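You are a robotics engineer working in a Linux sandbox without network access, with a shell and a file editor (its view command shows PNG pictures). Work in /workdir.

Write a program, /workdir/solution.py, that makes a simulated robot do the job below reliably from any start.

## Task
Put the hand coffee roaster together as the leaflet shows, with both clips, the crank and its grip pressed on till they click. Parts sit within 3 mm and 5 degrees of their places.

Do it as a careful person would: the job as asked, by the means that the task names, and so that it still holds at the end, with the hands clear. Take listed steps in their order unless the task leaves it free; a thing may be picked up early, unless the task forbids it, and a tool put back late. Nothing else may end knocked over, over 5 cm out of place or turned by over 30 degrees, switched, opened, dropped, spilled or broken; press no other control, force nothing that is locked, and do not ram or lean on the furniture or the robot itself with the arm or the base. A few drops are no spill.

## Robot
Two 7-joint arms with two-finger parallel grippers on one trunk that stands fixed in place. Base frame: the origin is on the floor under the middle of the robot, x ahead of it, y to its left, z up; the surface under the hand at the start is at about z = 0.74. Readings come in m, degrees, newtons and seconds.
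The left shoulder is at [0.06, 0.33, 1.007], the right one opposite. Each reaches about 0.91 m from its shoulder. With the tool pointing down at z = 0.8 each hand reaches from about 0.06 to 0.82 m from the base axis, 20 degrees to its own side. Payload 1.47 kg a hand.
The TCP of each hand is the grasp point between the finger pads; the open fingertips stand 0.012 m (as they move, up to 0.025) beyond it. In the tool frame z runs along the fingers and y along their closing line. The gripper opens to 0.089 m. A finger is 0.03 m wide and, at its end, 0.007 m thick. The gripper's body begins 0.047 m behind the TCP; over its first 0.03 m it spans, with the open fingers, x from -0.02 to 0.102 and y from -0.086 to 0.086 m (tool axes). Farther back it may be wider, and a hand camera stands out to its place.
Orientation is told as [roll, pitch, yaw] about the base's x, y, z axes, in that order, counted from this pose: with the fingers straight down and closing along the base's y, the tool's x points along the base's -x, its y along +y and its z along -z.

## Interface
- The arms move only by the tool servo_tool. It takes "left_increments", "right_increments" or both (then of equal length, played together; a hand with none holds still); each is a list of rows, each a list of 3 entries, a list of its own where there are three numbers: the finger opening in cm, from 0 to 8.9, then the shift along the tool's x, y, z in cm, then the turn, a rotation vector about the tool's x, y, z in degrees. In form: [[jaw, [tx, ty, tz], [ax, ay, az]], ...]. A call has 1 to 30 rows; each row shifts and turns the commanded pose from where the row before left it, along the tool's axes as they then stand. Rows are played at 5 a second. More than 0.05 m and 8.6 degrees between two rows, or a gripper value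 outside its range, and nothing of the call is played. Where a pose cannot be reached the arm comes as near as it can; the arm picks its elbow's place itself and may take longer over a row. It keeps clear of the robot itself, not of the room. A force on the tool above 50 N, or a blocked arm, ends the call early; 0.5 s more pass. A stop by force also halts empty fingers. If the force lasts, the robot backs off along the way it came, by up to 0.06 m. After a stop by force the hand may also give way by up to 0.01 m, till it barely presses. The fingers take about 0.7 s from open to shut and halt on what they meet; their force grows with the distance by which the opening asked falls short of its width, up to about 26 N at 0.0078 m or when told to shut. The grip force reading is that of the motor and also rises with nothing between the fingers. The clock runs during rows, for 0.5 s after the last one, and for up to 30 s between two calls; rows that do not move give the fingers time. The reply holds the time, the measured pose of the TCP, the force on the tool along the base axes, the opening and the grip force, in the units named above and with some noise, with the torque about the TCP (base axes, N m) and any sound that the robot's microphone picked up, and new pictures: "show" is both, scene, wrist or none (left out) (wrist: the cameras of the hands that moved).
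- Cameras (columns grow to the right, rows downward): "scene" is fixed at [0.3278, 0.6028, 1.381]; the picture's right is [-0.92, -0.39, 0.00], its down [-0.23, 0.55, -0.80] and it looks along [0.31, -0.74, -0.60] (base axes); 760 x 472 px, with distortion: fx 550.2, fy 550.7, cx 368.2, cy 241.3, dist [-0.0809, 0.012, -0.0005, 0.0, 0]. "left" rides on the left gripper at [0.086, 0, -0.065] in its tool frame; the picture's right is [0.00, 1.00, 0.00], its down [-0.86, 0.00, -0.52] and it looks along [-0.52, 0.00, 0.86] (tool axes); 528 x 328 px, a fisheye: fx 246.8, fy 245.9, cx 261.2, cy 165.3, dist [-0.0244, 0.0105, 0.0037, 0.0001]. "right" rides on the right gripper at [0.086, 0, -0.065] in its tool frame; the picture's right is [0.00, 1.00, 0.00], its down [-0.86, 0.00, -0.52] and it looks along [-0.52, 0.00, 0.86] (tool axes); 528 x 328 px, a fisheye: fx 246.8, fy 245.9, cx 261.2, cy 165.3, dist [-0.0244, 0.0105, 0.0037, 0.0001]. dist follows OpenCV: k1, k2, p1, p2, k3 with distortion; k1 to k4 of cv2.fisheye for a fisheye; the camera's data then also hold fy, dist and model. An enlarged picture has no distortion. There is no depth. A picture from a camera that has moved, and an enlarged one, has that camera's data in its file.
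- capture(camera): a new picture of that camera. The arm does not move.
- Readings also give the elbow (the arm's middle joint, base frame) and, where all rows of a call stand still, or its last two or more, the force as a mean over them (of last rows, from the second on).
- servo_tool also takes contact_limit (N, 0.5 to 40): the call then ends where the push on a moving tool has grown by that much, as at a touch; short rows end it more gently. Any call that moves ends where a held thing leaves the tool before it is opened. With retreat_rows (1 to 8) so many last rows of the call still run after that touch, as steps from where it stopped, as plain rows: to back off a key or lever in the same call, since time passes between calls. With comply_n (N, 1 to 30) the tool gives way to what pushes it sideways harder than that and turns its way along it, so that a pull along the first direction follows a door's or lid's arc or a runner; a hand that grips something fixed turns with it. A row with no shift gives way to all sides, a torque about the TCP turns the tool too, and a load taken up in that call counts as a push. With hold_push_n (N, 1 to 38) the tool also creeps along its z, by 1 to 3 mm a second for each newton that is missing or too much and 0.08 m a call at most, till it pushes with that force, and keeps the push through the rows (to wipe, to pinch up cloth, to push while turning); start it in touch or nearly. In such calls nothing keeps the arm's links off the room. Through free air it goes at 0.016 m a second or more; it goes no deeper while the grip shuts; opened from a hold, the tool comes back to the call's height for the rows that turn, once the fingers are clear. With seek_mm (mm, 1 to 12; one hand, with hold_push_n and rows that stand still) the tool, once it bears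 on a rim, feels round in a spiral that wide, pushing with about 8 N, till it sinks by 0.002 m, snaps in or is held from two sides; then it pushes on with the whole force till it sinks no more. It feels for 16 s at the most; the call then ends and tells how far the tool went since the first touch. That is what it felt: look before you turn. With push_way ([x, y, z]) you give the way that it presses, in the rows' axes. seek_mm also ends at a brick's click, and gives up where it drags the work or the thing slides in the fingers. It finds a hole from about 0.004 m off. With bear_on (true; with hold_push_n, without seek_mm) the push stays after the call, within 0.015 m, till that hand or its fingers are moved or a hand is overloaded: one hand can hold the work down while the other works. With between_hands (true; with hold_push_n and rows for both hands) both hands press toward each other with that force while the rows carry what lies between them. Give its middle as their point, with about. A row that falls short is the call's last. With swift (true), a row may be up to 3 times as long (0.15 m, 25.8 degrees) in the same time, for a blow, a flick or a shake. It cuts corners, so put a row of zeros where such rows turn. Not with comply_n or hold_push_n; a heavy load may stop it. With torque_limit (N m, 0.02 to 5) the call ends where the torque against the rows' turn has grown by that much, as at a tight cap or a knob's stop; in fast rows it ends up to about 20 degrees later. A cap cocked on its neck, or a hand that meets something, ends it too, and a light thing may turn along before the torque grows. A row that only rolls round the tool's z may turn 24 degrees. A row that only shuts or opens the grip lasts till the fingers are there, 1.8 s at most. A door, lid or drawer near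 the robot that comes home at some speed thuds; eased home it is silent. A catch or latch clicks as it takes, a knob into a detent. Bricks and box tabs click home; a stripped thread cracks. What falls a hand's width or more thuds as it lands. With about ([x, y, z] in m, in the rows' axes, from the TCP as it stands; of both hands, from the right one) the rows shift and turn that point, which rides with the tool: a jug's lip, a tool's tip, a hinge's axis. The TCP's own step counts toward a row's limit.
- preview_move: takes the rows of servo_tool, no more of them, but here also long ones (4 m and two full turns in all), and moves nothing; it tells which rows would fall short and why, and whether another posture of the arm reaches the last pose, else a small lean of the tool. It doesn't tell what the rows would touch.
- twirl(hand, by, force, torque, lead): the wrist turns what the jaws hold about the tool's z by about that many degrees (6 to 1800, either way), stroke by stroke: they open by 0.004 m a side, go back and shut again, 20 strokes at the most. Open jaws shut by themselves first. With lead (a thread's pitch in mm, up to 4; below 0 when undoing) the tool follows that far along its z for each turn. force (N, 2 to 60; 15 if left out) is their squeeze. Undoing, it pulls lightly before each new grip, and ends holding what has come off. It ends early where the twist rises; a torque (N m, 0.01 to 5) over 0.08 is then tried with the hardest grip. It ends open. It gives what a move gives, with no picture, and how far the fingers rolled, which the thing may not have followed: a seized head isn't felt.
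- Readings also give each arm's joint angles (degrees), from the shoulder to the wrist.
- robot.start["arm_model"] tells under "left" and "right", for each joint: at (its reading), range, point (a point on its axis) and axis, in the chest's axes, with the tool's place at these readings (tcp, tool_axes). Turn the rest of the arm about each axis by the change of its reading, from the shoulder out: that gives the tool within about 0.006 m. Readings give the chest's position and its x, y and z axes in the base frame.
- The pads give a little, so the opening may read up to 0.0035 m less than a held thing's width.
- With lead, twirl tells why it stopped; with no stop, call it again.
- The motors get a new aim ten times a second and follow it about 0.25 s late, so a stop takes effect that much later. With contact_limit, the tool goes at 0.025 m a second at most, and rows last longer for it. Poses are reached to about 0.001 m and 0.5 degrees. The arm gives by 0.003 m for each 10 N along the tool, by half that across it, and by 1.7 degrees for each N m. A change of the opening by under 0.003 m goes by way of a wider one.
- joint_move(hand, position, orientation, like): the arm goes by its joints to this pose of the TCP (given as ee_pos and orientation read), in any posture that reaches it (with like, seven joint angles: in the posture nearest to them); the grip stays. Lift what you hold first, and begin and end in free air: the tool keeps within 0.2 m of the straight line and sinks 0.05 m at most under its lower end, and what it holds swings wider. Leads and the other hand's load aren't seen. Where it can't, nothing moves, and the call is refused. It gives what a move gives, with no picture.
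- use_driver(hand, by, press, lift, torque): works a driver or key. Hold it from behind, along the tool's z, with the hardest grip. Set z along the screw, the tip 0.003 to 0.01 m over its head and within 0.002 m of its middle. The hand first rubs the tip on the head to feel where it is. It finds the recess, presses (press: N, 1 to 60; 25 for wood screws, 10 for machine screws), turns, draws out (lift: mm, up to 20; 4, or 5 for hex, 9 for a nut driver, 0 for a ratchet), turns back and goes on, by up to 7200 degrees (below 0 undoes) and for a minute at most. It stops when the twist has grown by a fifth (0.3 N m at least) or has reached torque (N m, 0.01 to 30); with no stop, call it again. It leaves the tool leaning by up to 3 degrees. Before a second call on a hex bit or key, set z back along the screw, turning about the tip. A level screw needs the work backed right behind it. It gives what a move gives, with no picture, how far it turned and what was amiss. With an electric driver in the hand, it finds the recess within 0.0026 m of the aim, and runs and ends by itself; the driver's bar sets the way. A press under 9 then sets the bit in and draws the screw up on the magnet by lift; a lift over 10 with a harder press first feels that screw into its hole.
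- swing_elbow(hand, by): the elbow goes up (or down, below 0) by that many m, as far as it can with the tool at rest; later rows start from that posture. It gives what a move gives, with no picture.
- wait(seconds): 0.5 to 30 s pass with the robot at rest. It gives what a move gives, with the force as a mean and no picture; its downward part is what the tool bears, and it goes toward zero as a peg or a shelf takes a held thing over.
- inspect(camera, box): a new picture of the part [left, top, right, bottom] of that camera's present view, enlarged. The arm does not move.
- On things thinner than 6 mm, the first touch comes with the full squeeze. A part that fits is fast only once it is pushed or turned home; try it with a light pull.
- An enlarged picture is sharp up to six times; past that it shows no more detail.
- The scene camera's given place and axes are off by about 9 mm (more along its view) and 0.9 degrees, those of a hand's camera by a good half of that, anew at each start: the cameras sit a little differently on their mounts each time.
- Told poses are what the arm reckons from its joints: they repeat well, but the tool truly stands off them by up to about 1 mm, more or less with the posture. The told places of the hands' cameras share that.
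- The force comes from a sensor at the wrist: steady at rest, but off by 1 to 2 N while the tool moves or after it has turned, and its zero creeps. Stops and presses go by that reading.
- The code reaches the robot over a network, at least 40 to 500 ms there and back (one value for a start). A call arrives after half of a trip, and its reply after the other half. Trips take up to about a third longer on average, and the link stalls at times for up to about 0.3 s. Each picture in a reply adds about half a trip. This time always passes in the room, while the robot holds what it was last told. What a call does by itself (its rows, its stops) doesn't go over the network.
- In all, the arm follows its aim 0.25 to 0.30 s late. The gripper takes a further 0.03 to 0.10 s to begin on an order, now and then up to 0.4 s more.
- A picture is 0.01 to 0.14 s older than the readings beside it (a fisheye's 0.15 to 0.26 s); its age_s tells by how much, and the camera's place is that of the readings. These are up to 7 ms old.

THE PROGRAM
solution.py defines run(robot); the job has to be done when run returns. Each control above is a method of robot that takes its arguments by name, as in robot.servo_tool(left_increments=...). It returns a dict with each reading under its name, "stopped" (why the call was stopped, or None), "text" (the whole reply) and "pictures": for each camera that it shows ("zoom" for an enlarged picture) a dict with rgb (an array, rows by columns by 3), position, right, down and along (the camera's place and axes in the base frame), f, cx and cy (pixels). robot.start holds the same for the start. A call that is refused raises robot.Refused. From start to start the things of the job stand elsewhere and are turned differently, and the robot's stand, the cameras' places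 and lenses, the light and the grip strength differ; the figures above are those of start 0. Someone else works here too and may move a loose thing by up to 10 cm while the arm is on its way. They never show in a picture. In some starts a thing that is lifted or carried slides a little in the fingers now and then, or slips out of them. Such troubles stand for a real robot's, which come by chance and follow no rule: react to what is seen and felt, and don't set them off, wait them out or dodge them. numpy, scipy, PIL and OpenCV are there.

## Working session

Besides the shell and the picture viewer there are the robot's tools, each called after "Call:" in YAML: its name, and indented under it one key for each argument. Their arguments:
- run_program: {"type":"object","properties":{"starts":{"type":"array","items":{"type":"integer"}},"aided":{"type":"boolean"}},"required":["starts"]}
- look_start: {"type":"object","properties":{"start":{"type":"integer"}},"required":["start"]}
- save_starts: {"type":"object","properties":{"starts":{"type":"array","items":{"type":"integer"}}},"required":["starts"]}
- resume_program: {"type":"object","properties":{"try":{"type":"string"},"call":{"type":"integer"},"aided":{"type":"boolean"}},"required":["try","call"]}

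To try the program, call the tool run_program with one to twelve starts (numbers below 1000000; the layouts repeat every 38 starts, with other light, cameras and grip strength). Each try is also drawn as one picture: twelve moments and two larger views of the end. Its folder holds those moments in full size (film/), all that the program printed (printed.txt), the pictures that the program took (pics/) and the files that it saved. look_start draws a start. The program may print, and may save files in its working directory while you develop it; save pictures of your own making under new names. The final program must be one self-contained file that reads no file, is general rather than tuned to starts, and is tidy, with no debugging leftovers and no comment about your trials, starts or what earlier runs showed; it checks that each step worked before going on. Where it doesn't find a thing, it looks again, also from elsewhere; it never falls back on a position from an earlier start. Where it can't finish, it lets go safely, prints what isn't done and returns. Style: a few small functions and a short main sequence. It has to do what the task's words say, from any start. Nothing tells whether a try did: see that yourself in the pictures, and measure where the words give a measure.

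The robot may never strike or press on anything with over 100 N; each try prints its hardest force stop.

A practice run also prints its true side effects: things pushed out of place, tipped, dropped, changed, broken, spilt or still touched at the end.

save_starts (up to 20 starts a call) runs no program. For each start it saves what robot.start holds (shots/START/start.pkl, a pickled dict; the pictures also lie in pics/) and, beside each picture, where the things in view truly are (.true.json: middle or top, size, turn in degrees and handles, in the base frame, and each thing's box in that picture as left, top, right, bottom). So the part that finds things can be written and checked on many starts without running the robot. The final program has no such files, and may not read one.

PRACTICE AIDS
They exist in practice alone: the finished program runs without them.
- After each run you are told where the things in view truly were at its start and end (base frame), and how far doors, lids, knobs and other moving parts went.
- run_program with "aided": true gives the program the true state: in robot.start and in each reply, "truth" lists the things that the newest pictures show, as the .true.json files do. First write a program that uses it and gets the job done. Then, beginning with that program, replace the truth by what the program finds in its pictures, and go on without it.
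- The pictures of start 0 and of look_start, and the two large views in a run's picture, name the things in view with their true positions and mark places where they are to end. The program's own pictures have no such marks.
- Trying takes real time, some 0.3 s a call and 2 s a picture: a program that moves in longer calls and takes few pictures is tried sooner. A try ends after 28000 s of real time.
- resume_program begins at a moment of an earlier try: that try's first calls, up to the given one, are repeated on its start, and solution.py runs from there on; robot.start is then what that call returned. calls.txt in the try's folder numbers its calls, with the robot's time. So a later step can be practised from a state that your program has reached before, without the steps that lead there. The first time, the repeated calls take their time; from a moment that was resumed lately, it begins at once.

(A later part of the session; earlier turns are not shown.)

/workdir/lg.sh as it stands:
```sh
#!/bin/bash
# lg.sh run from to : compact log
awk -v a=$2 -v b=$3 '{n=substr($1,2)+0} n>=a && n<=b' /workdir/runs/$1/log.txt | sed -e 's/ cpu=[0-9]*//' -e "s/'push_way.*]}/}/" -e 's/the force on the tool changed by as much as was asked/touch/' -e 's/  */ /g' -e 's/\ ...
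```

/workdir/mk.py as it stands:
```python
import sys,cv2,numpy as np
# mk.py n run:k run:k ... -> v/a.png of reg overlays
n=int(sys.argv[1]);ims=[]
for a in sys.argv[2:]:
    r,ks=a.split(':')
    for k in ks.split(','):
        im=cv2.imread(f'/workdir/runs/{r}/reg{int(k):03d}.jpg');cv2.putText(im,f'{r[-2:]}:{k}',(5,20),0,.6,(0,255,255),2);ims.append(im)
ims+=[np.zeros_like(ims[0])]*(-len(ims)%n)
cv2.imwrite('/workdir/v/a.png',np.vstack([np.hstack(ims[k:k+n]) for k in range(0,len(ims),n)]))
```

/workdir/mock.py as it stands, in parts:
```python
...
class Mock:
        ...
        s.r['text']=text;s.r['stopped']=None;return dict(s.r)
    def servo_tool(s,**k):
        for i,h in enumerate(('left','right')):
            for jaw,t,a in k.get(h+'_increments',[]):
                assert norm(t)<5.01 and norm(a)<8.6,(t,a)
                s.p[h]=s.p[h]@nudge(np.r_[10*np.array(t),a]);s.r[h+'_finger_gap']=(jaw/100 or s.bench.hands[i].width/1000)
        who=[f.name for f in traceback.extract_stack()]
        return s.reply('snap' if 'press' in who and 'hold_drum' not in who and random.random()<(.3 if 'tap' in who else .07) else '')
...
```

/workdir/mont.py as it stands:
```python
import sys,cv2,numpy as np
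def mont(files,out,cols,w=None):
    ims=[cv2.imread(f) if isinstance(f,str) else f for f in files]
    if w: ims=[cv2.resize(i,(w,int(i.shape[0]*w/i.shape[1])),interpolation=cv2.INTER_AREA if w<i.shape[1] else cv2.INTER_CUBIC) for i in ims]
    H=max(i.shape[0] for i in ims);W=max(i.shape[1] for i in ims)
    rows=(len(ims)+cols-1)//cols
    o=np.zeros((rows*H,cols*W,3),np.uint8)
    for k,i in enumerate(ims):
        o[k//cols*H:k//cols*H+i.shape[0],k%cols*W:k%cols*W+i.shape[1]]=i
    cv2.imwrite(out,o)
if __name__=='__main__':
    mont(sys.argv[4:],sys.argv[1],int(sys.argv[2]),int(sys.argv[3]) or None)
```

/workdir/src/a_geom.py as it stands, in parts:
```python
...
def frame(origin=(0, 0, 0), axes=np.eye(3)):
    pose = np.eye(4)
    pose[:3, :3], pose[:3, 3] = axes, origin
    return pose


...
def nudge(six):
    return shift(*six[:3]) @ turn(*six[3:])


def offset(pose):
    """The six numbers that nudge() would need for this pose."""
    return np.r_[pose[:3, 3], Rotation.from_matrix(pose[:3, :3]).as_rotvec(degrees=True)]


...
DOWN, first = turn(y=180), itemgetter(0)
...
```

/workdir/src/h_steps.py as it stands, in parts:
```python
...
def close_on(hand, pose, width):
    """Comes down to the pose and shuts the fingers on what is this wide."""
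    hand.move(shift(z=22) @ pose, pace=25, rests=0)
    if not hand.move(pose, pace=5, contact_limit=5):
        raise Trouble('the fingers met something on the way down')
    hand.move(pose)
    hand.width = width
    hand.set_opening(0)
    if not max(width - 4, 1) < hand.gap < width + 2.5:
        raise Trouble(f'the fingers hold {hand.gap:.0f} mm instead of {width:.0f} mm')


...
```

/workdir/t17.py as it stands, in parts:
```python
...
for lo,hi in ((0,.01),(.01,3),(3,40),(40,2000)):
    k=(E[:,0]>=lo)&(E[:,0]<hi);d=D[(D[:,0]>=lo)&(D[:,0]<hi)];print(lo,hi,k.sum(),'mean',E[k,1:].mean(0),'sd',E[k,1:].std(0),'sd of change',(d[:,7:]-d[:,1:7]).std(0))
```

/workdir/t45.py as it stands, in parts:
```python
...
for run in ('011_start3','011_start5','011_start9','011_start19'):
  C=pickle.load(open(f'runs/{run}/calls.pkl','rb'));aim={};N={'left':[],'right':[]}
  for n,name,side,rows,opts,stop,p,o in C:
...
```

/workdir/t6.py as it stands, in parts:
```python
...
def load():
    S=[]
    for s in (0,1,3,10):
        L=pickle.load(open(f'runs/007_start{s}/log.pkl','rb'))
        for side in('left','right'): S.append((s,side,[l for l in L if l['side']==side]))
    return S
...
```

View /workdir/runs/013_start14/film.png

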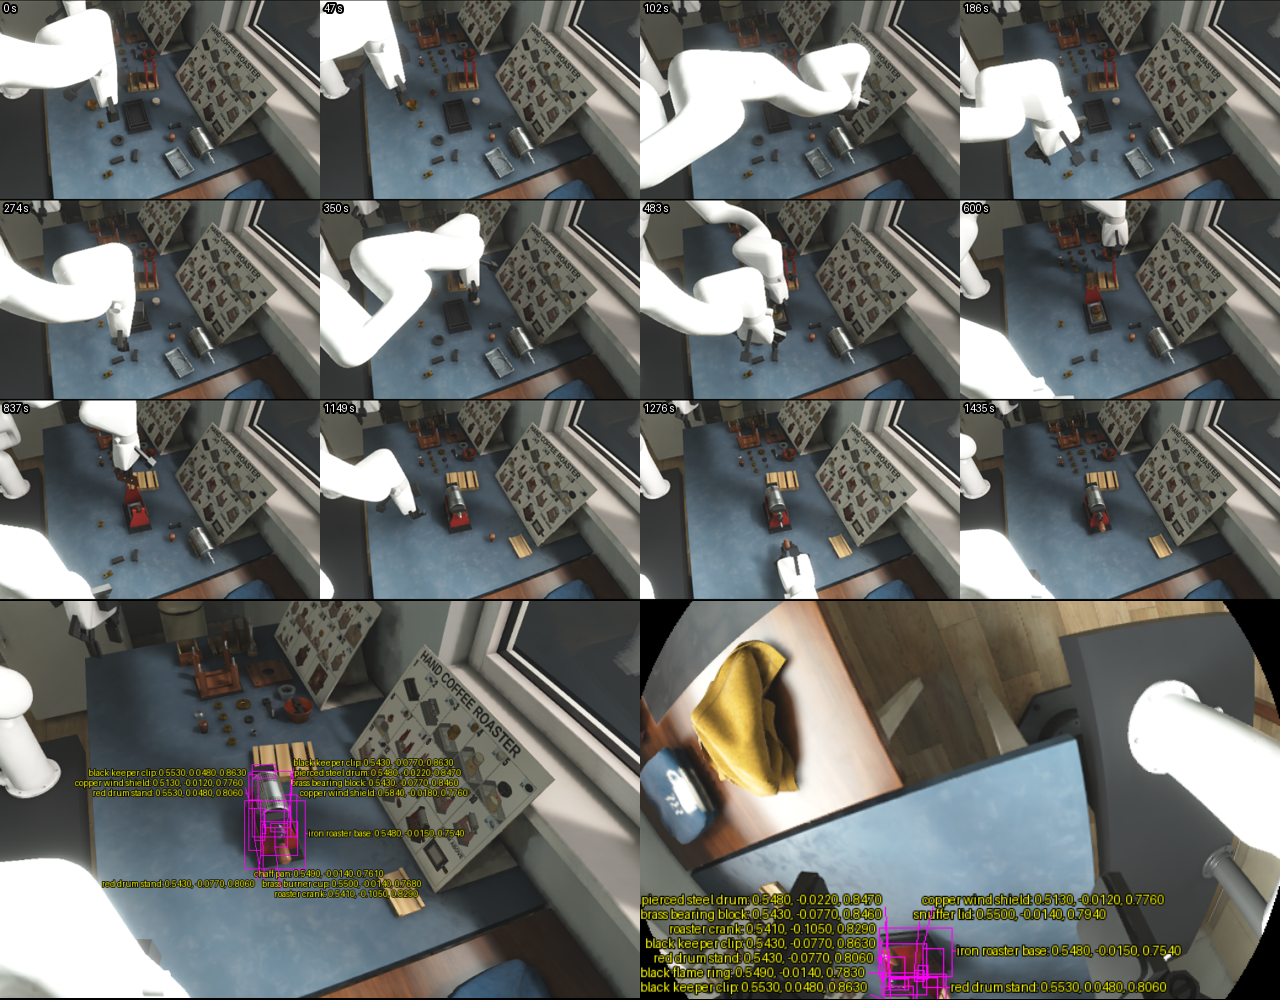

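```bash
cd /workdir; python3 judge.py 013; grep -E "APP|stock|corr" runs/013_start14/log.txt | head -60 | cut -c1-150 | sed -e 's/  */ /g'
```

```text
 4 pan 0.0 cup 0.0 pad 1.5 ring 0.0 lid 1.1 stand 0.0 stand 1.0 shiel 0.6 shiel 1.1 block 1.0 block 1.0 drum 1.5 clip 1.1 clip 0.5 crank 1.0
14 pan 1.4 cup 2.2 pad 1.1 ring 1.4 lid 2.3 stand 1.3 stand 0.5 shiel 0.7 shiel 0.3 block 0.5 block 1.3 drum 2.6! clip 1.4 clip 0.7 crank 1.9
[27 t=47 cpu=18] APP 1 find base 8 views 0.51 at [548.7 -15.2 753.2] up 1.00 moved [ 3.9 0.6 -0.2]
[33 t=72 cpu=21] APP 2 find base 3 views 0.51 at [547.3 -14.6 753.7] up 1.00 moved [-1.4 0.6 0.5]
[33 t=72 cpu=28] APP 3 find rack 8 views 0.53 at [635.8 172. 799. ] up 1.00 moved [ 1.1 -0.8 -0. ]
[33 t=72 cpu=29] APP 4 find rack 8 views 0.28 at [673.2 164. 798.8] up 1.00 moved [ 2.8 -2.8 -0.2]
[33 t=72 cpu=36] APP 5 find cradle 8 views 0.45 at [ 731.9 -242.1 770.4] up 1.00 moved [ 1.1 0.8 -0.1]
[39 t=102 cpu=37] APP 6 find cradle 3 views 0.46 at [ 731.4 -241.5 769.8] up 1.00 moved [-0.4 0.6 -0.6]
[39 t=102 cpu=42] APP 7 find chaff pan 8 views 0.43 at [ 624.5 -271.3 750.7] up 1.00 moved [-0.1 -0.3 -0.3]
[45 t=122 cpu=44] APP 8 find chaff pan 3 views 0.48 at [ 625.2 -270.5 750.8] up 1.00 moved [0.7 0.8 0.1]
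[45 t=122 cpu=46] APP 9 find burner cup 8 views 0.57 at [386.1 98.6 753.9] up 1.00 moved [ 0.1 0.6 -0.1]
[45 t=122 cpu=47] APP 10 find burner cup 8 views 0.57 at [385.1 101.5 753.9] up 1.00 moved [ 1.1 -4.5 -0.1]
[45 t=122 cpu=49] APP 11 find wick 8 views 0.69 at [651.5 30.6 748.4] up 1.00 moved [-0.5 0.6 -0.1]
[45 t=122 cpu=49] APP 12 find wick 8 views 0.34 at [ 441. -106.4 748.4] up 1.00 moved [ 1. -0.4 -0.1]
[45 t=122 cpu=49] APP 13 find wick 8 views 0.36 at [ 446.5 -112.2 748.5] up 1.00 moved [ 0.5 -0.2 -0. ]
[45 t=122 cpu=49] APP 14 find wick 8 views 0.35 at [ 440.7 -108.2 748.4] up 1.00 moved [ 0.7 3.8 -0.1]
[45 t=122 cpu=49] APP 15 find wick 8 views 0.32 at [526.1 443.5 748.5] up 1.00 moved [-1.9 -0.5 0. ]
[45 t=122 cpu=51] APP 16 find flame ring 8 views 0.43 at [ 448.6 -107.2 746.5] up 1.00 moved [-1.4 0.8 -0.5]
[45 t=122 cpu=51] APP 17 find flame ring 8 views 0.29 at [731.2 441.8 747. ] up 1.00 moved [-0.8 -2.2 -0. ]
[51 t=144 cpu=53] APP 18 find flame ring 3 views 0.43 at [ 446.9 -106.6 747.1] up 1.00 moved [-1.7 0.6 0.6]
[51 t=144 cpu=55] APP 19 find snuffer lid 8 views 0.61 at [489.1 146.9 750.4] up 1.00 moved [ 1.1 0.9 -0. ]
[51 t=144 cpu=55] APP 20 find snuffer lid 8 views 0.35 at [532.3 343.3 750.5] up 1.00 moved [0.3 1.3 0.1]
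[51 t=144 cpu=55] APP 21 find snuffer lid 8 views 0.33 at [532.1 291.6 750.5] up 1.00 moved [0.1 1.6 0.1]
[51 t=144 cpu=56] APP 22 find snuffer lid 8 views 0.36 at [532.3 394.5 750.4] up 1.00 moved [0.3 0.5 0. ]
[51 t=144 cpu=56] APP 23 find snuffer lid 8 views 0.27 at [595.6 425.9 750.4] up 1.00 moved [-0.4 -0.1 -0. ]
[51 t=144 cpu=56] APP 24 find snuffer lid 8 views 0.34 at [532.9 446.6 750.4] up 1.00 moved [0.9 0.6 0. ]
[51 t=144 cpu=56] APP 25 find snuffer lid 8 views 0.34 at [532.1 289.6 750.5] up 1.00 moved [-1.9 5.6 0.1]
[51 t=144 cpu=56] APP 26 find snuffer lid 8 views 0.27 at [482.7 364.5 750.4] up 1.00 moved [0.7 0.5 0. ]
[51 t=144 cpu=58] APP 27 find grip 8 views 0.33 at [535.9 288.5 758.3] up 1.00 moved [-0.1 0.5 0.1]
[51 t=144 cpu=58] APP 28 find grip 8 views 0.61 at [ 641.1 -170.9 758.3] up 1.00 moved [-0.9 1.1 0. ]
[51 t=144 cpu=58] APP 29 find grip 8 views 0.32 at [535.9 339.8 758.3] up 1.00 moved [-0.1 1.8 0.1]
[51 t=144 cpu=58] APP 30 find grip 8 views 0.41 at [480.9 359.7 758.2] up 1.00 moved [ 0.9 -0.3 -0.1]
[51 t=144 cpu=58] APP 31 find grip 8 views 0.28 at [535.8 392.6 758.3] up 1.00 moved [-0.2 0.6 0.1]
[51 t=144 cpu=58] APP 32 find grip 8 views 0.30 at [522.2 434.3 758.2] up 1.00 moved [ 0.2 0.3 -0. ]
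[51 t=144 cpu=58] APP 33 find grip 8 views 0.27 at [745.3 313.8 758.3] up 1.00 moved [1.3 1.8 0. ]
[51 t=144 cpu=75] APP 34 find crank 8 views 0.56 at [ 680.2 -115.6 752.6] up 1.00 moved [ 0.2 0.4 -0.5]
[51 t=144 cpu=75] APP 35 find crank 8 views 0.29 at [662.5 402.1 753.1] up 1.00 moved [ 0.5 0.1 -0.1]
[51 t=144 cpu=76] APP 36 find crank 8 views 0.35 at [663. 376.4 753.1] up 1.00 moved [ 3. 0.4 -0. ]
[51 t=144 cpu=82] APP 37 find bearing block 8 views 0.43 at [ 381.9 -227.6 747.4] up 1.00 moved [-0.1 0.4 -0.2]
[51 t=144 cpu=82] APP 38 find bearing block 8 views 0.42 at [401.2 -7.8 747.4] up 1.00 moved [ 1.2 0.2 -0.1]
[51 t=144 cpu=83] APP 39 find bearing block 8 views 0.30 at [744.7 312.6 747.6] up 1.00 moved [0.7 0.6 0. ]
[51 t=144 cpu=84] APP 40 find bearing block 8 views 0.42 at [401.3 -7.3 747.4] up 1.00 moved [-0.7 -5.3 -0.2]
[57 t=186 cpu=86] APP 41 find bearing block 3 views 0.50 at [ 380. -227.5 747.2] up 1.00 moved [-1.9 0. -0.1]
[63 t=199 cpu=86] APP 42 find bearing block 3 views 0.52 at [399.1 -7.1 747.6] up 1.00 moved [-2.1 0.7 0.2]
[69 t=212 cpu=87] APP 43 find bearing block 3 views 0.51 at [399. -7.5 748.7] up 1.00 moved [-2.4 -0.1 1.3]
[69 t=212 cpu=92] APP 44 find bearing block 8 views 0.43 at [ 381.9 -227.6 747.4] up 1.00 moved [-0.1 0.4 -0.2]
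[69 t=212 cpu=92] APP 45 find bearing block 8 views 0.30 at [744.7 312.6 747.6] up 1.00 moved [0.7 0.6 0. ]
[69 t=212 cpu=94] APP 46 find bearing block 8 views 0.38 at [ 376.7 -228.9 747.5] up 1.00 moved [ 4.7 -0.9 -0. ]
[75 t=232 cpu=95] APP 47 find bearing block 3 views 0.49 at [ 380.1 -227.4 747.7] up 1.00 moved [-1.8 0.2 0.3]
[81 t=245 cpu=96] APP 48 find bearing block 3 views 0.50 at [ 380. -227.7 747.1] up 1.00 moved [ 3.3 1.2 -0.4]
[81 t=245 cpu=103] APP 49 find clip 8 views 0.45 at [ 425.7 -187.8 748.8] up 1.00 moved [-0.3 0.2 -0.1]
[81 t=245 cpu=103] APP 50 find clip 8 views 0.35 at [ 491.4 -190.1 748.7] up 1.00 moved [ 1.4 -0.1 -0.2]
[81 t=245 cpu=103] APP 51 find clip 8 views 0.32 at [660.3 376.6 749. ] up 1.00 moved [-1.7 -3.4 0.1]
[81 t=245 cpu=104] APP 52 find clip 8 views 0.29 at [661. 406. 749.] up 1.00 moved [1. 0. 0.1]
[87 t=265 cpu=105] APP 53 find clip 3 views 0.48 at [ 424.8 -185.8 749.2] up 1.00 moved [-0.9 2. 0.3]
[87 t=265 cpu=111] APP 54 find clip 8 views 0.35 at [ 491.4 -190.1 748.7] up 1.00 moved [ 1.4 -0.1 -0.2]
[87 t=265 cpu=111] APP 55 find clip 8 views 0.32 at [660.3 376.6 749. ] up 1.00 moved [-1.7 -3.4 0.1]
[87 t=265 cpu=112] APP 56 find clip 8 views 0.29 at [661. 406. 749.] up 1.00 moved [1. 0. 0.1]
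[93 t=284 cpu=113] APP 57 find clip 3 views 0.47 at [ 490.4 -189.9 748.8] up 1.00 moved [-1. 0.2 0.1]
[100 t=300 cpu=114] APP 58 find clip 3 views 0.24 at [662.4 379.9 749.3] up 1.00 moved [2.1 3.3 0.2]
[106 t=314 cpu=115] APP 59 find clip 3 views 0.19 at [663.4 407.8 749.1] up 1.00 moved [2.4 1.8 0. ]
[113 t=335 cpu=119] APP 60 take_stock drum 3 views 0.51 at [ 731.9 -241.5 772.3] up 1.00 moved [ 0.5 -0. 0. ]
```

```bash
cd /workdir; grep -E "=====|TROUBLE|inserted|centre_drum|astray" runs/013_start14/log.txt | sed -e 's/ cpu=[0-9]*//' -e 's/  */ /g' | cut -c1-130 | tail -42; W=150 ./lg.sh 013_start14 293 312 | grep -v " tie "
```

```text
[219 t=519] ===== (4, 'snuffer lid')
[237 t=547] inserted; short 1.3 clicked False
[241 t=550] astray [-0.6 0.1 0. ]
[241 t=550] ===== (5, 'stand')
[259 t=584] inserted; short 0.9 clicked False
[263 t=587] astray [ 0.7 -0.5 0. ]
[263 t=587] ===== (6, 'stand')
[282 t=627] inserted; short 0.5 clicked False
[286 t=630] astray [-0.2 0.1 0. ]
[286 t=630] ===== (7, 'wind shield')
[341 t=713] TROUBLE insert<mount<fit_part : the wind shield stops 14 mm short of its seat
[377 t=804] inserted; short 0.5 clicked False
[381 t=807] astray [-0.1 1. 0. ]
[381 t=807] ===== (8, 'wind shield')
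[401 t=858] inserted; short -0.1 clicked False
[405 t=861] astray [0.4 0.3 0. ]
[405 t=861] ===== (9, 'bearing block')
[430 t=911] inserted; short -0.9 clicked False
[434 t=914] astray [0.9 0.2 0. ]
[434 t=914] ===== (10, 'bearing block')
[452 t=947] inserted; short 0.2 clicked False
[456 t=950] astray [0.4 0.3 0. ]
[456 t=950] ===== (11, 'drum')
[476 t=1003] inserted; short 0.2 clicked False
[480 t=1005] astray [0.6 0.5 0. ]
[480 t=1005] ===== (12, 'clip')
[498 t=1043] inserted; short 0.4 clicked True
[500 t=1046] astray [ 0.7 -0.5 0. ]
[500 t=1046] ===== (13, 'clip')
[520 t=1088] inserted; short 0.6 clicked True
[522 t=1091] astray [-0.2 0.1 0. ]
[522 t=1091] ===== (14, 'crank')
[556 t=1173] inserted; short -1.7 clicked False
[569 t=1196] astray [0.6 0.5 0. ]
[576 t=1216] REG 198 centre_drum drum 1 moved [1. 1.2 0.4 0. 0. 0. ] at [548.1 -22.5 846.7] sup 0.70
[592 t=1252] REG 200 centre_drum drum 1 moved [-0.1 0.4 0.6 0. 0. 0. ] at [546.9 -23.5 846.8] sup 0.69
[592 t=1252] ===== (15, 'grip')
[612 t=1304] inserted; short -2.3 clicked False
[626 t=1333] astray [0.6 0.5 0. ]
[633 t=1353] REG 207 centre_drum drum 1 moved [-0.4 1.9 0.6 0. 0. 0. ] at [546.8 -21.8 846.9] sup 0.59
[649 t=1390] REG 209 centre_drum drum 1 moved [-0.6 1.4 0.7 0. 0. -0. ] at [546.5 -22.4 846.9] sup 0.63
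[666 t=1430] REG 211 centre_drum drum 1 moved [-0.1 1.1 0.3 0. 0. 0. ] at [546.7 -22.8 846.6] sup 0.72
[293 t=643] servo l 2 p [577.5 176.7 814.4] [-0.2 9.9 -102.1] F [-0.6 0.6 -0.3] gap 3.2 24.9 
[294 t=645] servo l 4 p [576.8 176.5 869.1] [-0.1 9.9 -102. ] F [0. -0.2 -1. ] gap 2.7 25.2 
[295 t=651] servo l 30 p [582.8 -7. 861.4] [-0.3 9.9 85.3] F [-0.3 0.3 -1.2] gap 2.7 25.1 
[296 t=652] servo l 1 p [583. -6.9 861.6] [-0.3 9.9 85.3] F [-0.2 -0.1 -1.1] gap 2.7 25.1 
[297 t=653] servo l 3 p [583. -6.9 861.6] [-0.3 9.9 85.3] F [-0.3 -0.2 -1.2] gap 2.7 24.8 
[298 t=659] servo r 18 p [691.3 -205.4 889.1] [-0.1 0.4 119.9] F [-0.1 -0.3 -0.8] gap 88.8 0.1 
[300 t=659] REG 120 align wind shield 1 moved [0.2 4.5 1.2 -0.1 0.1 0. ] at [582.2 -13.3 819.6] sup 0.74
[300 t=659] GOAL [584.9 -11.1 817.8] [-7.5 7.9 84.8] slide [-4.3 0. -2. 0. 0.1 0. ]
[301 t=663] servo l 7 {cl: 6} p [583.8 -10.6 839.6] [0.2 9.8 84.9] F [0.1 -0.3 -0.3] gap 2.7 24.8 
[303 t=663] REG 122 align wind shield 1 moved [0.6 5.1 0.8 0.3 -0.3 0.4] at [583.5 -16.2 797.2] sup 0.75
[303 t=663] GOAL [585.2 -11.6 818.1] [-7.4 8.6 84.3] slide [-4.7 0. -1.7 0. -0.3 0. ]
[304 t=666] servo l 2 p [585.7 -11.8 840.5] [0.3 10.3 84.4] F [0.1 0. -0.6] gap 2.7 25.1 
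[305 t=668] servo l 12 {cl: 3.5} p [585.5 -12. 836.1] [0.3 10.4 84.4] F [-0.1 -0.1 0.4] gap 2.7 25.2 STOP stopped in row 5 (left hand): touch; 
[306 t=669] servo l 3 p [584.9 -11.7 839.8] [0.3 10.3 84.4] F [0.3 -0.1 -0.3] gap 2.7 25.1 
[308 t=669] REG 124 align wind shield 1 moved [0.9 5.5 -7. 1. -0.1 0.1] at [584. -17.2 789.6] sup 0.76
[308 t=669] GOAL [585. -11.6 825.9] [-8.2 9. 84.7] slide [-5.9 0. 5.9 0. -1. -0. ]
[309 t=671] servo l 2 p [585.5 -10.4 848.2] [0. 10.9 85.4] F [0.5 -0.1 -0.3] gap 2.7 24.9 
[310 t=674] servo l 12 {cl: 3.5} p [585.7 -11.7 834.7] [0. 11.6 84.9] F [-0.2 0.1 -0.1] gap 2.7 25.2 STOP stopped in row 9 (left hand): touch; 
[311 t=675] servo l 5 p [584.4 -11.9 847.8] [-0.1 11.1 84.8] F [-0.1 0.1 -1.2] gap 2.7 25.2 
```

```bash
cd /workdir && W=150 ./lg.sh 013_start14 286 292; W=130 ./lg.sh 013_start14 312 377 | grep -E "align|touch|APP|LOCATE|plan|TRUE" ; python3 mk.py 2 013_start14:122,124,126,128
```

```text
[286 t=630] REG 116 tie base 7 moved [-0.1 -0. 0. 0. 0. -0. ] at [546.5 -14.7 754. ] sup 0.45
[286 t=630] REG 117 check_seated stand 1 moved [0.1 0.2 -1. -0. -0. -0.2] at [541.4 -76.3 805. ] sup 0.78
[286 t=630] astray [-0.2 0.1 0. ]
[286 t=630] TRUE stand minus believed [1.6 0.3 0. ] tilt 0 yaw -5 -5
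[286 t=630] ===== (7, 'wind shield')
[286 t=630] plan wind shield left w 3 grasp [-11.5 0. 68.2 -15.7 0. 179.3] posture [472.9 47.1 107.4]
[287 t=634] servo r 10 p [309.3 -419.8 1000.3] [0.2 0.1 40.3] F [0.6 -1.1 -3.6] gap 88.8 0.0 
[288 t=638] servo l 15 p [575.7 173.5 869.4] [0.1 10.2 -102.2] F [0.6 0.3 -0.4] gap 11.5 0.1 
[289 t=638] APP 118 confirm wind shield 1 views 0.61 at [579. 187.5 771.8] up 1.00 moved [0.4 3.2 -0. ]
[290 t=639] servo l 2 p [576.8 176. 836.3] [-0.1 9.9 -101.5] F [0.5 -0.2 -0.2] gap 11.5 0.1 
[291 t=641] servo l 6 {cl: 5} p [576.1 176.1 813.3] [-0.1 9.9 -101.5] F [0.1 0.6 -0.4] gap 11.5 0.1 
[292 t=642] servo l 2 p [577.7 176.7 814.5] [-0.1 9.9 -102. ] F [0. 0.4 -0.3] gap 11.5 0.1 
[313 t=675] REG 126 align wind shield 1 moved [0.6 5. 0.2 -0.2 -0.2 0.4] at [583.9 -18.5 805. ] sup 0.79
[318 t=681] REG 128 align wind shield 1 moved [0.5 4.4 1.3 0.2 -0.1 0.4] at [584.2 -18.8 798.2] sup 0.73
[323 t=687] REG 130 align wind shield 1 moved [0.6 3.8 0.9 0.1 0.4 0.6] at [584.6 -19.2 797.9] sup 0.75
[328 t=694] REG 132 align wind shield 1 moved [0.5 4.2 0.9 0.3 0.1 0.5] at [584.1 -16.6 797.8] sup 0.74
[333 t=700] REG 134 align wind shield 1 moved [0.7 4.8 1.5 -0.7 -0.2 0.3] at [583.3 -18.8 798.7] sup 0.76
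[338 t=706] REG 136 align wind shield 1 moved [0.6 4.4 1.5 -0.8 -0.1 0.4] at [585. -19. 797.8] sup 0.76
[341 t=713] LOCATE base [549.2 -14.5 754. ] true [(array([548., -15., 754.]), 0)]
[348 t=730] APP 137 locate base 3 views 0.49 at [548. -14.3 801.1] up 1.00 moved [-1.2 0.2 -0.2]
[348 t=730] APP 138 find base 3 views 0.49 at [548. -14.3 801. ] up 1.00 moved [-0. 0. -0.1]
[348 t=730] APP 139 find base 3 views 0.49 at [548. -14.3 800.9] up 1.00 moved [-0.3 2.7 0.1]
[348 t=730] APP 140 find base 3 views 0.20 at [543.8 -32.4 800.9] up 1.00 moved [1.6 3. 0.1]
[354 t=756] APP 141 find base 3 views 0.49 at [548.1 -14.5 800.9] up 1.00 moved [0.1 -0.2 -0.1]
[360 t=769] APP 142 find base 3 views 0.49 at [548. -14.4 800.7] up 1.00 moved [-0. -0.1 -0.2]
[360 t=769] TRUE base minus believed [-0.1 -0.5 0.4] tilt 0 yaw -95 -95
[367 t=790] REG 144 align wind shield 1 moved [0.1 -1.6 0.7 1.4 0. 0.1] at [581.2 -25.6 817.3] sup 0.61
[370 t=793] REG 146 align wind shield 1 moved [-0.7 -3.7 2.1 1.6 -0.2 0.2] at [582.5 -18.9 799.2] sup 0.71
[375 t=799] REG 148 align wind shield 1 moved [0.9 4.8 0.4 -0.1 -0.1 0. ] at [584.9 -9.6 795.7] sup 0.80
```

View /workdir/v/a.png

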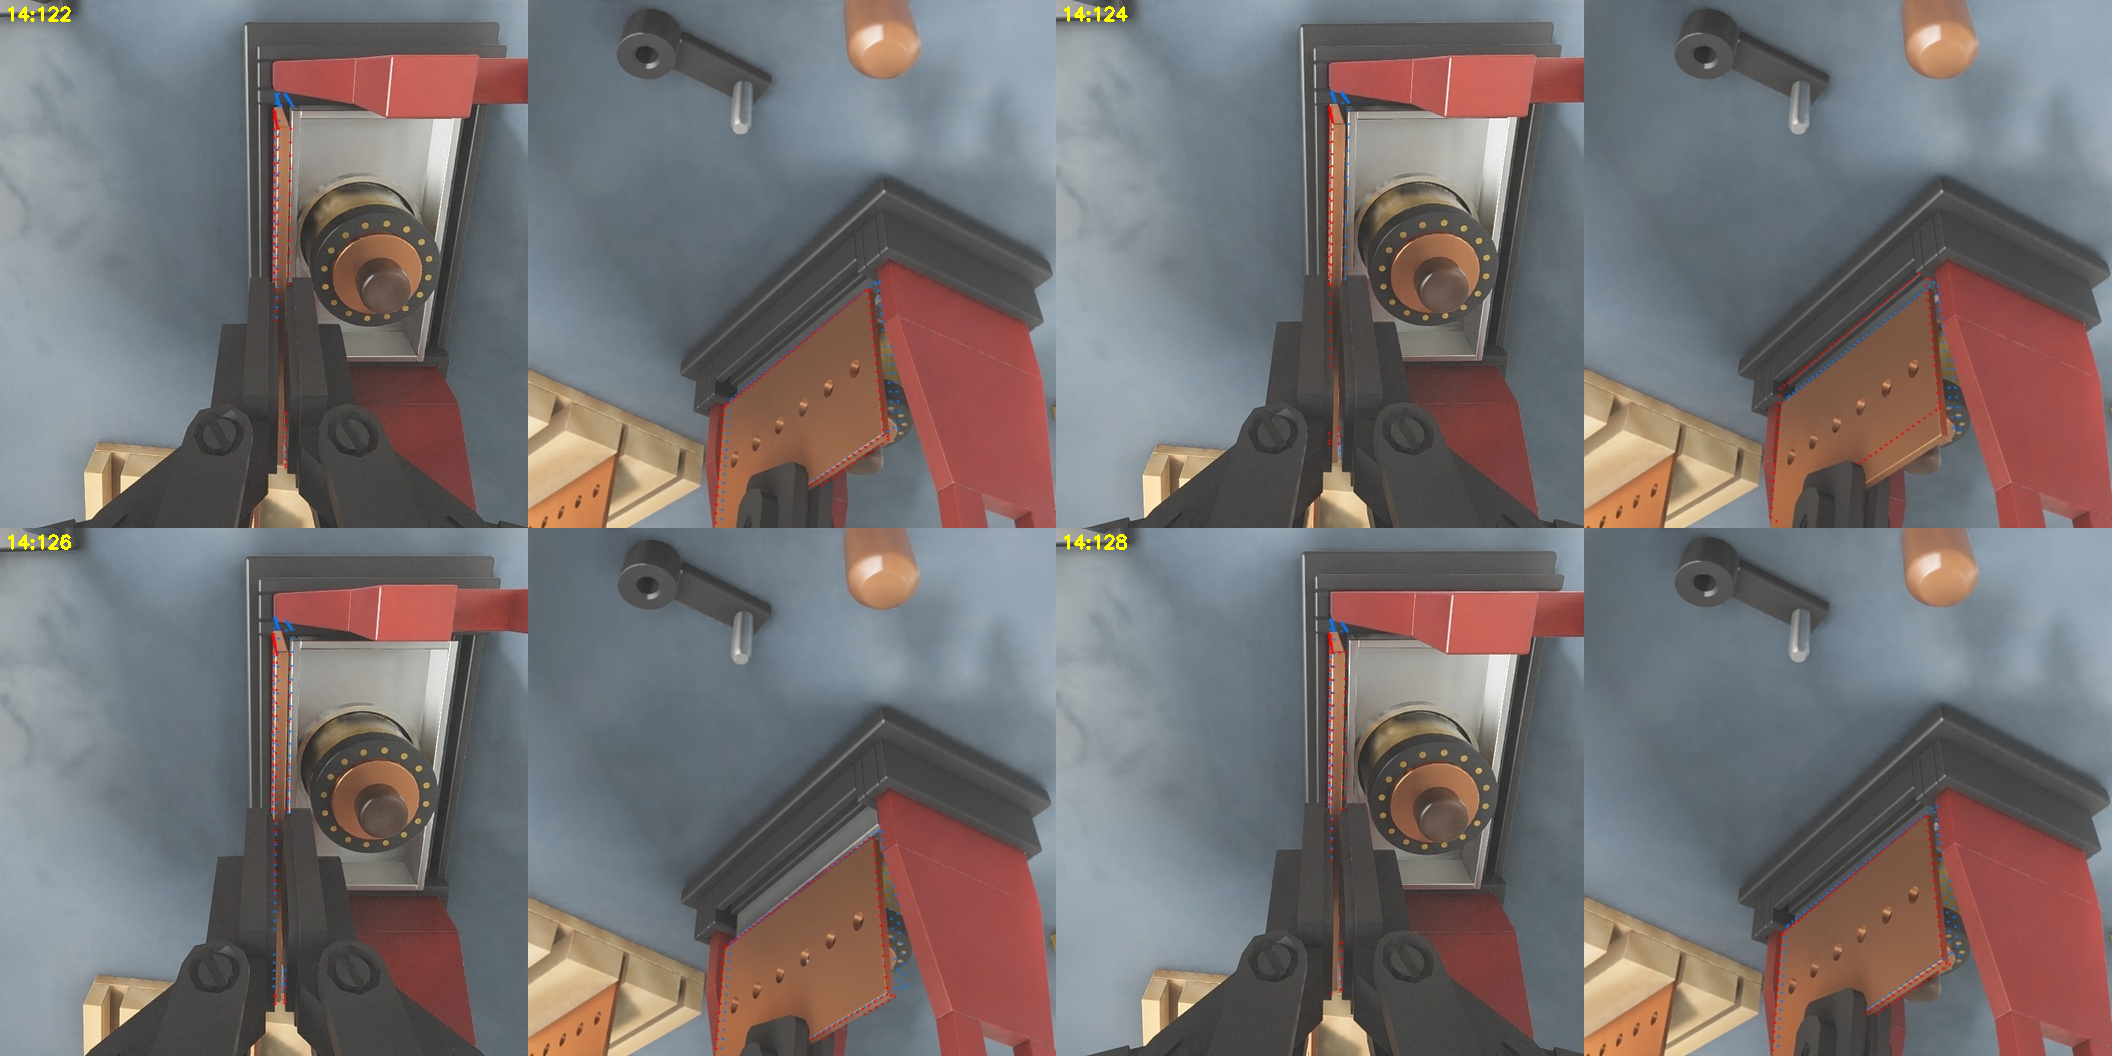

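```bash
cd /workdir && W=110 ./lg.sh 013_start14 303 377 | grep -E "GOAL|cl: 3.5" | cut -c1-100; W=170 ./lg.sh 013_start14 553 592 | grep -vE "REG|inspect" | cut -c1-150 | head -32
```

```text
[303 t=663] GOAL [585.2 -11.6 818.1] [-7.4 8.6 84.3] slide [-4.7 0. -1.7 0. -0.3 0. ]
[305 t=668] servo l 12 {cl: 3.5} p [585.5 -12. 836.1] [0.3 10.4 84.4] F [-0.1 -0.1 0.4] gap 2.7 25.2
[308 t=669] GOAL [585. -11.6 825.9] [-8.2 9. 84.7] slide [-5.9 0. 5.9 0. -1. -0. ]
[310 t=674] servo l 12 {cl: 3.5} p [585.7 -11.7 834.7] [0. 11.6 84.9] F [-0.2 0.1 -0.1] gap 2.7 25.2
[313 t=675] GOAL [585.3 -12. 818.7] [-7.1 8.1 84.2] slide [-5. 0. -1.2 0. 0.2 0. ]
[315 t=680] servo l 12 {cl: 3.5} p [584.9 -11.6 836. ] [0.3 9.7 84.4] F [0.3 -0.1 -0.8] gap 2.7 25.2
[318 t=681] GOAL [584.7 -10.7 817.4] [-7.5 8.3 84.3] slide [-4. 0. -2. 0. -0.2 -0. ]
[320 t=686] servo l 12 {cl: 3.5} p [585.9 -10.8 830.4] [0.3 10.1 84.4] F [0. 0.8 0.2] gap 2.7 25.1 S
[323 t=687] GOAL [584.2 -10.7 817.7] [-7.7 7.9 84.1] slide [-3.5 0. -1.5 0. -0.1 0. ]
[325 t=692] servo l 12 {cl: 3.5} p [584.7 -9.8 830.6] [-0.7 9.8 84.2] F [0.6 0. 0.9] gap 2.7 25.2 ST
[328 t=694] GOAL [584.5 -10.7 817.6] [-7.7 8.2 84.2] slide [-3.8 0. -1.7 0. -0.2 -0. ]
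[330 t=699] servo l 12 {cl: 3.5} p [584.6 -10.4 829.9] [-0.3 10.5 84.4] F [-0.4 0.7 -0.8] gap 2.7 25
[333 t=700] GOAL [585.3 -12.2 817.7] [-6.7 7.8 84.3] slide [-5. 0. -2.3 0. 0.6 0. ]
[335 t=705] servo l 12 {cl: 3.5} p [587.2 -11.7 831.1] [0.2 9.6 84.5] F [0.9 1.3 0.2] gap 2.7 25.4 S
[338 t=706] GOAL [584.8 -11.6 817.3] [-6.6 7.7 84.2] slide [-4.8 0. -2.2 -0. 0.8 -0. ]
[340 t=711] servo l 12 {cl: 3.5} p [584.7 -12.1 831.3] [0.1 9. 84. ] F [0.2 -0.1 -0.1] gap 2.7 25.0 
[367 t=790] GOAL [584.9 -3.4 817.6] [-8.6 9.1 85. ] slide [2.8 0. -0.5 0. -1.4 0. ]
[370 t=793] GOAL [586.1 -1.7 816.2] [-8.6 9.4 84.9] slide [5.4 0. -1.4 0. -1.6 -0. ]
[372 t=797] servo l 12 {cl: 3.5} p [585.9 -2. 837.6] [0.2 11.4 85.4] F [-0.3 -0.4 0.1] gap 2.7 25.0 
[375 t=799] GOAL [584.3 -11. 818.2] [-7.3 8.1 85.1] slide [-4.7 0. -1.4 0. 0.1 -0. ]
[377 t=804] servo l 12 {cl: 3.5} p [584.8 -11.2 818.7] [0. 9.8 85.5] F [0.5 -0.1 0.9] gap 2.7 25.3 S
[554 t=1168] GOAL [538.3 -122.5 844.1] [64.6 59. -78.5] slide [-1. 0. 1.5 0. 1. -0. ]
[555 t=1170] servo r 2 p [535.8 -139.5 843.7] [-0.7 78.9 -96.1] F [0.1 0.3 -0.5] gap 19.9 28.0 
[556 t=1173] servo r 10 {cl: 3.5} p [539.4 -120.9 844. ] [-0.6 78.9 -96.1] F [-0.2 -0.2 0.2] gap 19.9 27.7 
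[556 t=1173] inserted; short -1.7 clicked False
[557 t=1177] servo l 19 p [309. 419.7 1000.5] [-0.3 -0.1 -100.5] F [-0.1 -0.5 0.7] gap 88.4 0.1 
[558 t=1182] servo l 18 p [551.2 4.2 912.7] [0.2 0.2 -95.3] F [-0.3 -0.3 0.2] gap 64.5 0.1 
[559 t=1183] servo l 2 p [550.9 3.7 879.5] [0. -0.3 -95.4] F [-0.2 0. 0.5] gap 64.5 0.0 
[560 t=1184] servo l 6 {cl: 5} p [550.2 5. 856.4] [0.1 0.2 -95.3] F [0.1 -0.5 -0.1] gap 64.5 0.0 
[561 t=1186] servo l 2 p [551. 3.6 857.8] [0.1 0.2 -95.3] F [0.1 -0.2 -0.1] gap 64.5 0.1 
[562 t=1187] servo l 2 p [551. 4.1 857.6] [0. -0.2 -95.4] F [0.4 -0.4 0.3] gap 54.8 27.5 
[563 t=1188] servo r 2 p [539.3 -120. 844. ] [-0.6 78.9 -96. ] F [-0.2 -0.9 -0.1] gap 19.9 28.2 
[564 t=1189] servo r 2 p [539.1 -118.8 844.2] [-0.6 79. -96. ] F [0.1 -1.7 0.8] gap 19.9 28.0 heard: snap
[565 t=1190] servo r 2 p [539.1 -119.1 844.2] [-0.6 78.9 -96. ] F [0. -1.6 0.4] gap 19.9 27.6 
[566 t=1191] servo l 2 p [550.9 3.9 857.7] [0. -0.2 -95.4] F [0.6 -0.4 -0.1] gap 60.1 0.2 
[567 t=1193] servo l 5 p [550.7 3.8 912.6] [0. -0.2 -95.4] F [0.6 -0.4 0.2] gap 60.1 0.1 
[568 t=1194] servo r 2 p [539.1 -118.7 844.2] [-0.6 78.9 -96. ] F [0. -0.1 0.1] gap 23.9 0.0 
[569 t=1196] servo r 5 p [533.5 -173.3 844.1] [-0.6 78.9 -96. ] F [0. -0.1 -0.2] gap 23.9 0.1 
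[569 t=1196] astray [0.6 0.5 0. ]
[570 t=1200] servo l 17 p [310.6 419.8 1000.7] [0.1 0.4 -42.1] F [0.8 -0.4 -1.1] gap 60.1 0.1 
[571 t=1206] servo r 24 p [523.8 -30.9 955.1] [0.2 0. -10.2] F [3.2 0.4 0.6] gap 88.8 0.0 
[573 t=1210] servo r 19 p [556.3 8.3 955.4] [0.1 -0.2 -110. ] F [2.2 1.6 4.6] gap 88.8 0.1 
[575 t=1216] servo r 23 p [542.8 -43.7 955.2] [-0.2 0. 120. ] F [2.2 1.6 4.7] gap 88.8 0.0 
[577 t=1220] servo r 16 p [309.7 -420.4 1000.3] [0.1 -0.2 69.5] F [2.7 1. 3.2] gap 88.8 0.0 
[578 t=1225] servo l 18 p [549.2 4.9 914.7] [0.2 -0.3 -94.4] F [0.1 -0.2 -0.2] gap 64.0 0.1 
[579 t=1226] servo l 2 p [549.9 5.4 880.1] [0. 0.3 -95. ] F [0. -0.2 0.2] gap 64.0 0.0 
[580 t=1227] servo l 6 {cl: 5} p [549.1 6. 856.2] [-0.2 -0.2 -95. ] F [0.3 0. -0.1] gap 64.0 0.0 
[581 t=1228] servo l 2 p [550.2 5.9 857.1] [-0.2 -0.2 -94.5] F [0.3 0.1 -0.2] gap 64.0 0.1 
[582 t=1230] servo l 2 p [550. 5.6 857. ] [0.3 0.1 -94.5] F [-0.5 -0.1 0.1] gap 54.8 28.1 
[583 t=1232] servo l 4 {cl: 8} p [549.7 4.2 857.3] [0.3 0.1 -94.4] F [0.8 0.6 -0.3] gap 54.8 27.7 
[584 t=1233] servo l 2 p [549.7 4.2 857.2] [0.3 0.1 -94.4] F [0.6 0.2 -0.1] gap 60.1 0.0 
[585 t=1234] servo l 5 p [549.4 4.1 912.4] [0.3 0.1 -94.4] F [0.2 -0.3 -0.1] gap 60.1 0.0 
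[586 t=1238] servo l 17 p [309.8 419.9 999.8] [-0.1 0.1 -40.6] F [0.6 -0.1 -1.2] gap 60.1 0.0 
```

```bash
cd /workdir && cat > t50.py <<'EOF'
exec(open('dev2.py').read())
rows=[]
for run in ('013_start14','013_start4'):
    C=pickle.load(open(f'runs/{run}/calls.pkl','rb'));cmd={};prev={}
    for n,name,side,R,opts,stopped,p,o in C:
        meas=frame(1000*p,Rotation.from_euler('xyz',o,degrees=True).as_matrix())@DOWN
        if name!='servo_tool' or stopped or side not in cmd: cmd[side]=meas;prev[side]=None;continue
        c0=c=cmd[side]
        for j,t,a in R: c=c@nudge(np.r_[10*np.array(t),a])
        cmd[side]=c;e=np.r_[meas[:3,3]-c[:3,3],c[:3,:3]@offset(inv(c)@meas)[3:]];d=c[:3,3]-c0[:3,3]
        if prev[side] is not None: rows.append((n,len(R),opts.get('contact_limit',0),d,e,prev[side][0],prev[side][1]))
        prev[side]=(e,d if norm(d)>.01 else (prev[side] or (0,d))[1])
def rep(name,sel):
    S=[r for r in rows if sel(r)];E=np.array([r[4] for r in S]);P=np.array([r[5] for r in S])
    print(name,len(S),'mean',E.mean(0),'sd',E.std(0),'sd of change',(E-P).std(0))
rep('zero  ',lambda r:norm(r[3])<.01)
rep('tiny  ',lambda r:.01<norm(r[3])<3 and abs(norm(r[3])-1.2)>.01)
rep('press ',lambda r:abs(norm(r[3])-1.2)<.01)
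rep('down5 ',lambda r:r[2]==5)
rep('down6 ',lambda r:r[2]==6)
rep('long  ',lambda r:norm(r[3])>100)
for r in [r for r in rows if r[2]==5][:8]: print(r[0],r[5],r[4],[q[4] for q in rows if q[0] in(r[0]+1,)][:1],[q[4] for q in rows if q[0] in(r[0]+2,)][:1])
EOF
python3 t50.py | sed 's/array//g;s/  */ /g'
```

```text
zero 72 mean [ 0.2 0.29 0.71 -0.06 -0.07 0.03] sd [0.99 0.95 1.79 0.23 0.18 0.17] sd of change [0.16 0.25 0.29 0.09 0.15 0.08]
tiny 120 mean [-0.05 0.18 0.25 -0.02 -0. 0.04] sd [1.08 0.93 1.48 0.22 0.21 0.23] sd of change [0.42 0.36 0.36 0.19 0.17 0.18]
press 9 mean [-0.54 0.01 -0.75 0.1 0.06 0.18] sd [0.49 0.62 0.8 0.11 0.15 0.12] sd of change [0.44 0.33 0.23 0.11 0.07 0.07]
down5 45 mean [0.07 0.25 0.48 0.01 0.01 0.08] sd [1.06 1.01 1.67 0.23 0.2 0.29] sd of change [0.43 0.35 0.5 0.19 0.16 0.18]
down6 36 mean [-0.2 0.29 -0.2 0.03 -0.01 0.04] sd [1.1 0.92 1. 0.22 0.21 0.25] sd of change [0.5 0.42 0.41 0.23 0.2 0.19]
long 255 mean [-0.25 0.27 -0.01 -0.02 -0.01 0.02] sd [0.89 0.79 1.51 0.2 0.2 0.23] sd of change [0.83 0.71 1.12 0.19 0.17 0.16]
136 [-1.51 0.78 1.76 -0.17 0.33 0.55] [-2.25 0.77 1.3 -0.03 0.05 0.64] [([-1.67, 0.52, 1.74, 0.35, 0.21, 0.23])] [([-1.57, 0.52, 1.94, 0.35, 0.21, 0.23])]
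158 [-0.43 -0.15 -0.3 -0.1 0.15 -0.1 ] [ 0. -0.22 -0.16 0.18 0.15 0.1 ] [([ 0.39, -0.16, -0.02, -0.24, -0.13, 0.3 ])] [([ 0.39, -0.26, -0.12, -0.24, -0.13, -0.1 ])]
180 [ 2.28 2.28 -0.36 0.31 0.11 0.7 ] [2.5 2.43 0.17 0.02 0.41 0.8 ] [([ 2.07, 2.67, 0.39, -0. , 0.05, 0.4 ])] [([ 2.17, 2.67, 0.39, -0. , 0.05, 0.4 ])]
202 [ 3.73 0.38 0.94 -0.11 0.24 0.53] [3.6 0.85 0.62 0.3 0.24 0.44] [([3.47, 1.36, 0.79, 0.25, 0.44, 0.33])] [([3.57, 1.36, 0.79, 0.15, 0.41, 0.33])]
224 [ 0.06 -0.45 0.01 -0.12 -0.19 0.1 ] [-0.33 -0.47 0.17 -0.05 0.09 0.1 ] [([ 0.11, -0.65, 0.54, -0.09, -0.05, 0.1 ])] [([ 0.11, -0.65, 0.54, -0.17, -0.1 , 0.1 ])]
246 [-1.27 1.1 -0.29 -0.17 0.14 0.4 ] [-0.73 0.67 -0.05 0.02 0.1 0.24] [([-1.14, 0.6 , 0.3 , 0.22, 0.05, 0.08])] [([-1.04, 0.6 , 0.4 , 0.2 , -0.04, 0.08])]
269 [-0.25 0.39 -0.29 -0.3 0.1 0.08] [ 0.14 0.47 -0.41 -0.22 -0.02 -0.02] [([ 0.67, 0.56, -0.22, -0.16, -0.24, -0.12])] [([ 0.57, 0.56, -0.22, -0.14, -0.14, -0.12])]
291 [-0.14 0.51 0.28 0.1 -0.02 0.13] [-0.71 0.4 -0.58 0.02 0.1 0.32] [([ 0.31, 0.85, -0.24, -0.06, 0.21, 0.01])] [([ 0.11, 0.85, -0.34, -0.04, 0.31, -0.08])]
```

```bash
cd /workdir && python3 mk.py 1 013_start14:146,148 && python3 - <<'EOF'
import cv2
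im=cv2.imread('/workdir/v/a.png');cv2.imwrite('/workdir/v/a.png',im)
print(im.shape)
EOF
```

```text
(1056, 1056, 3)
```

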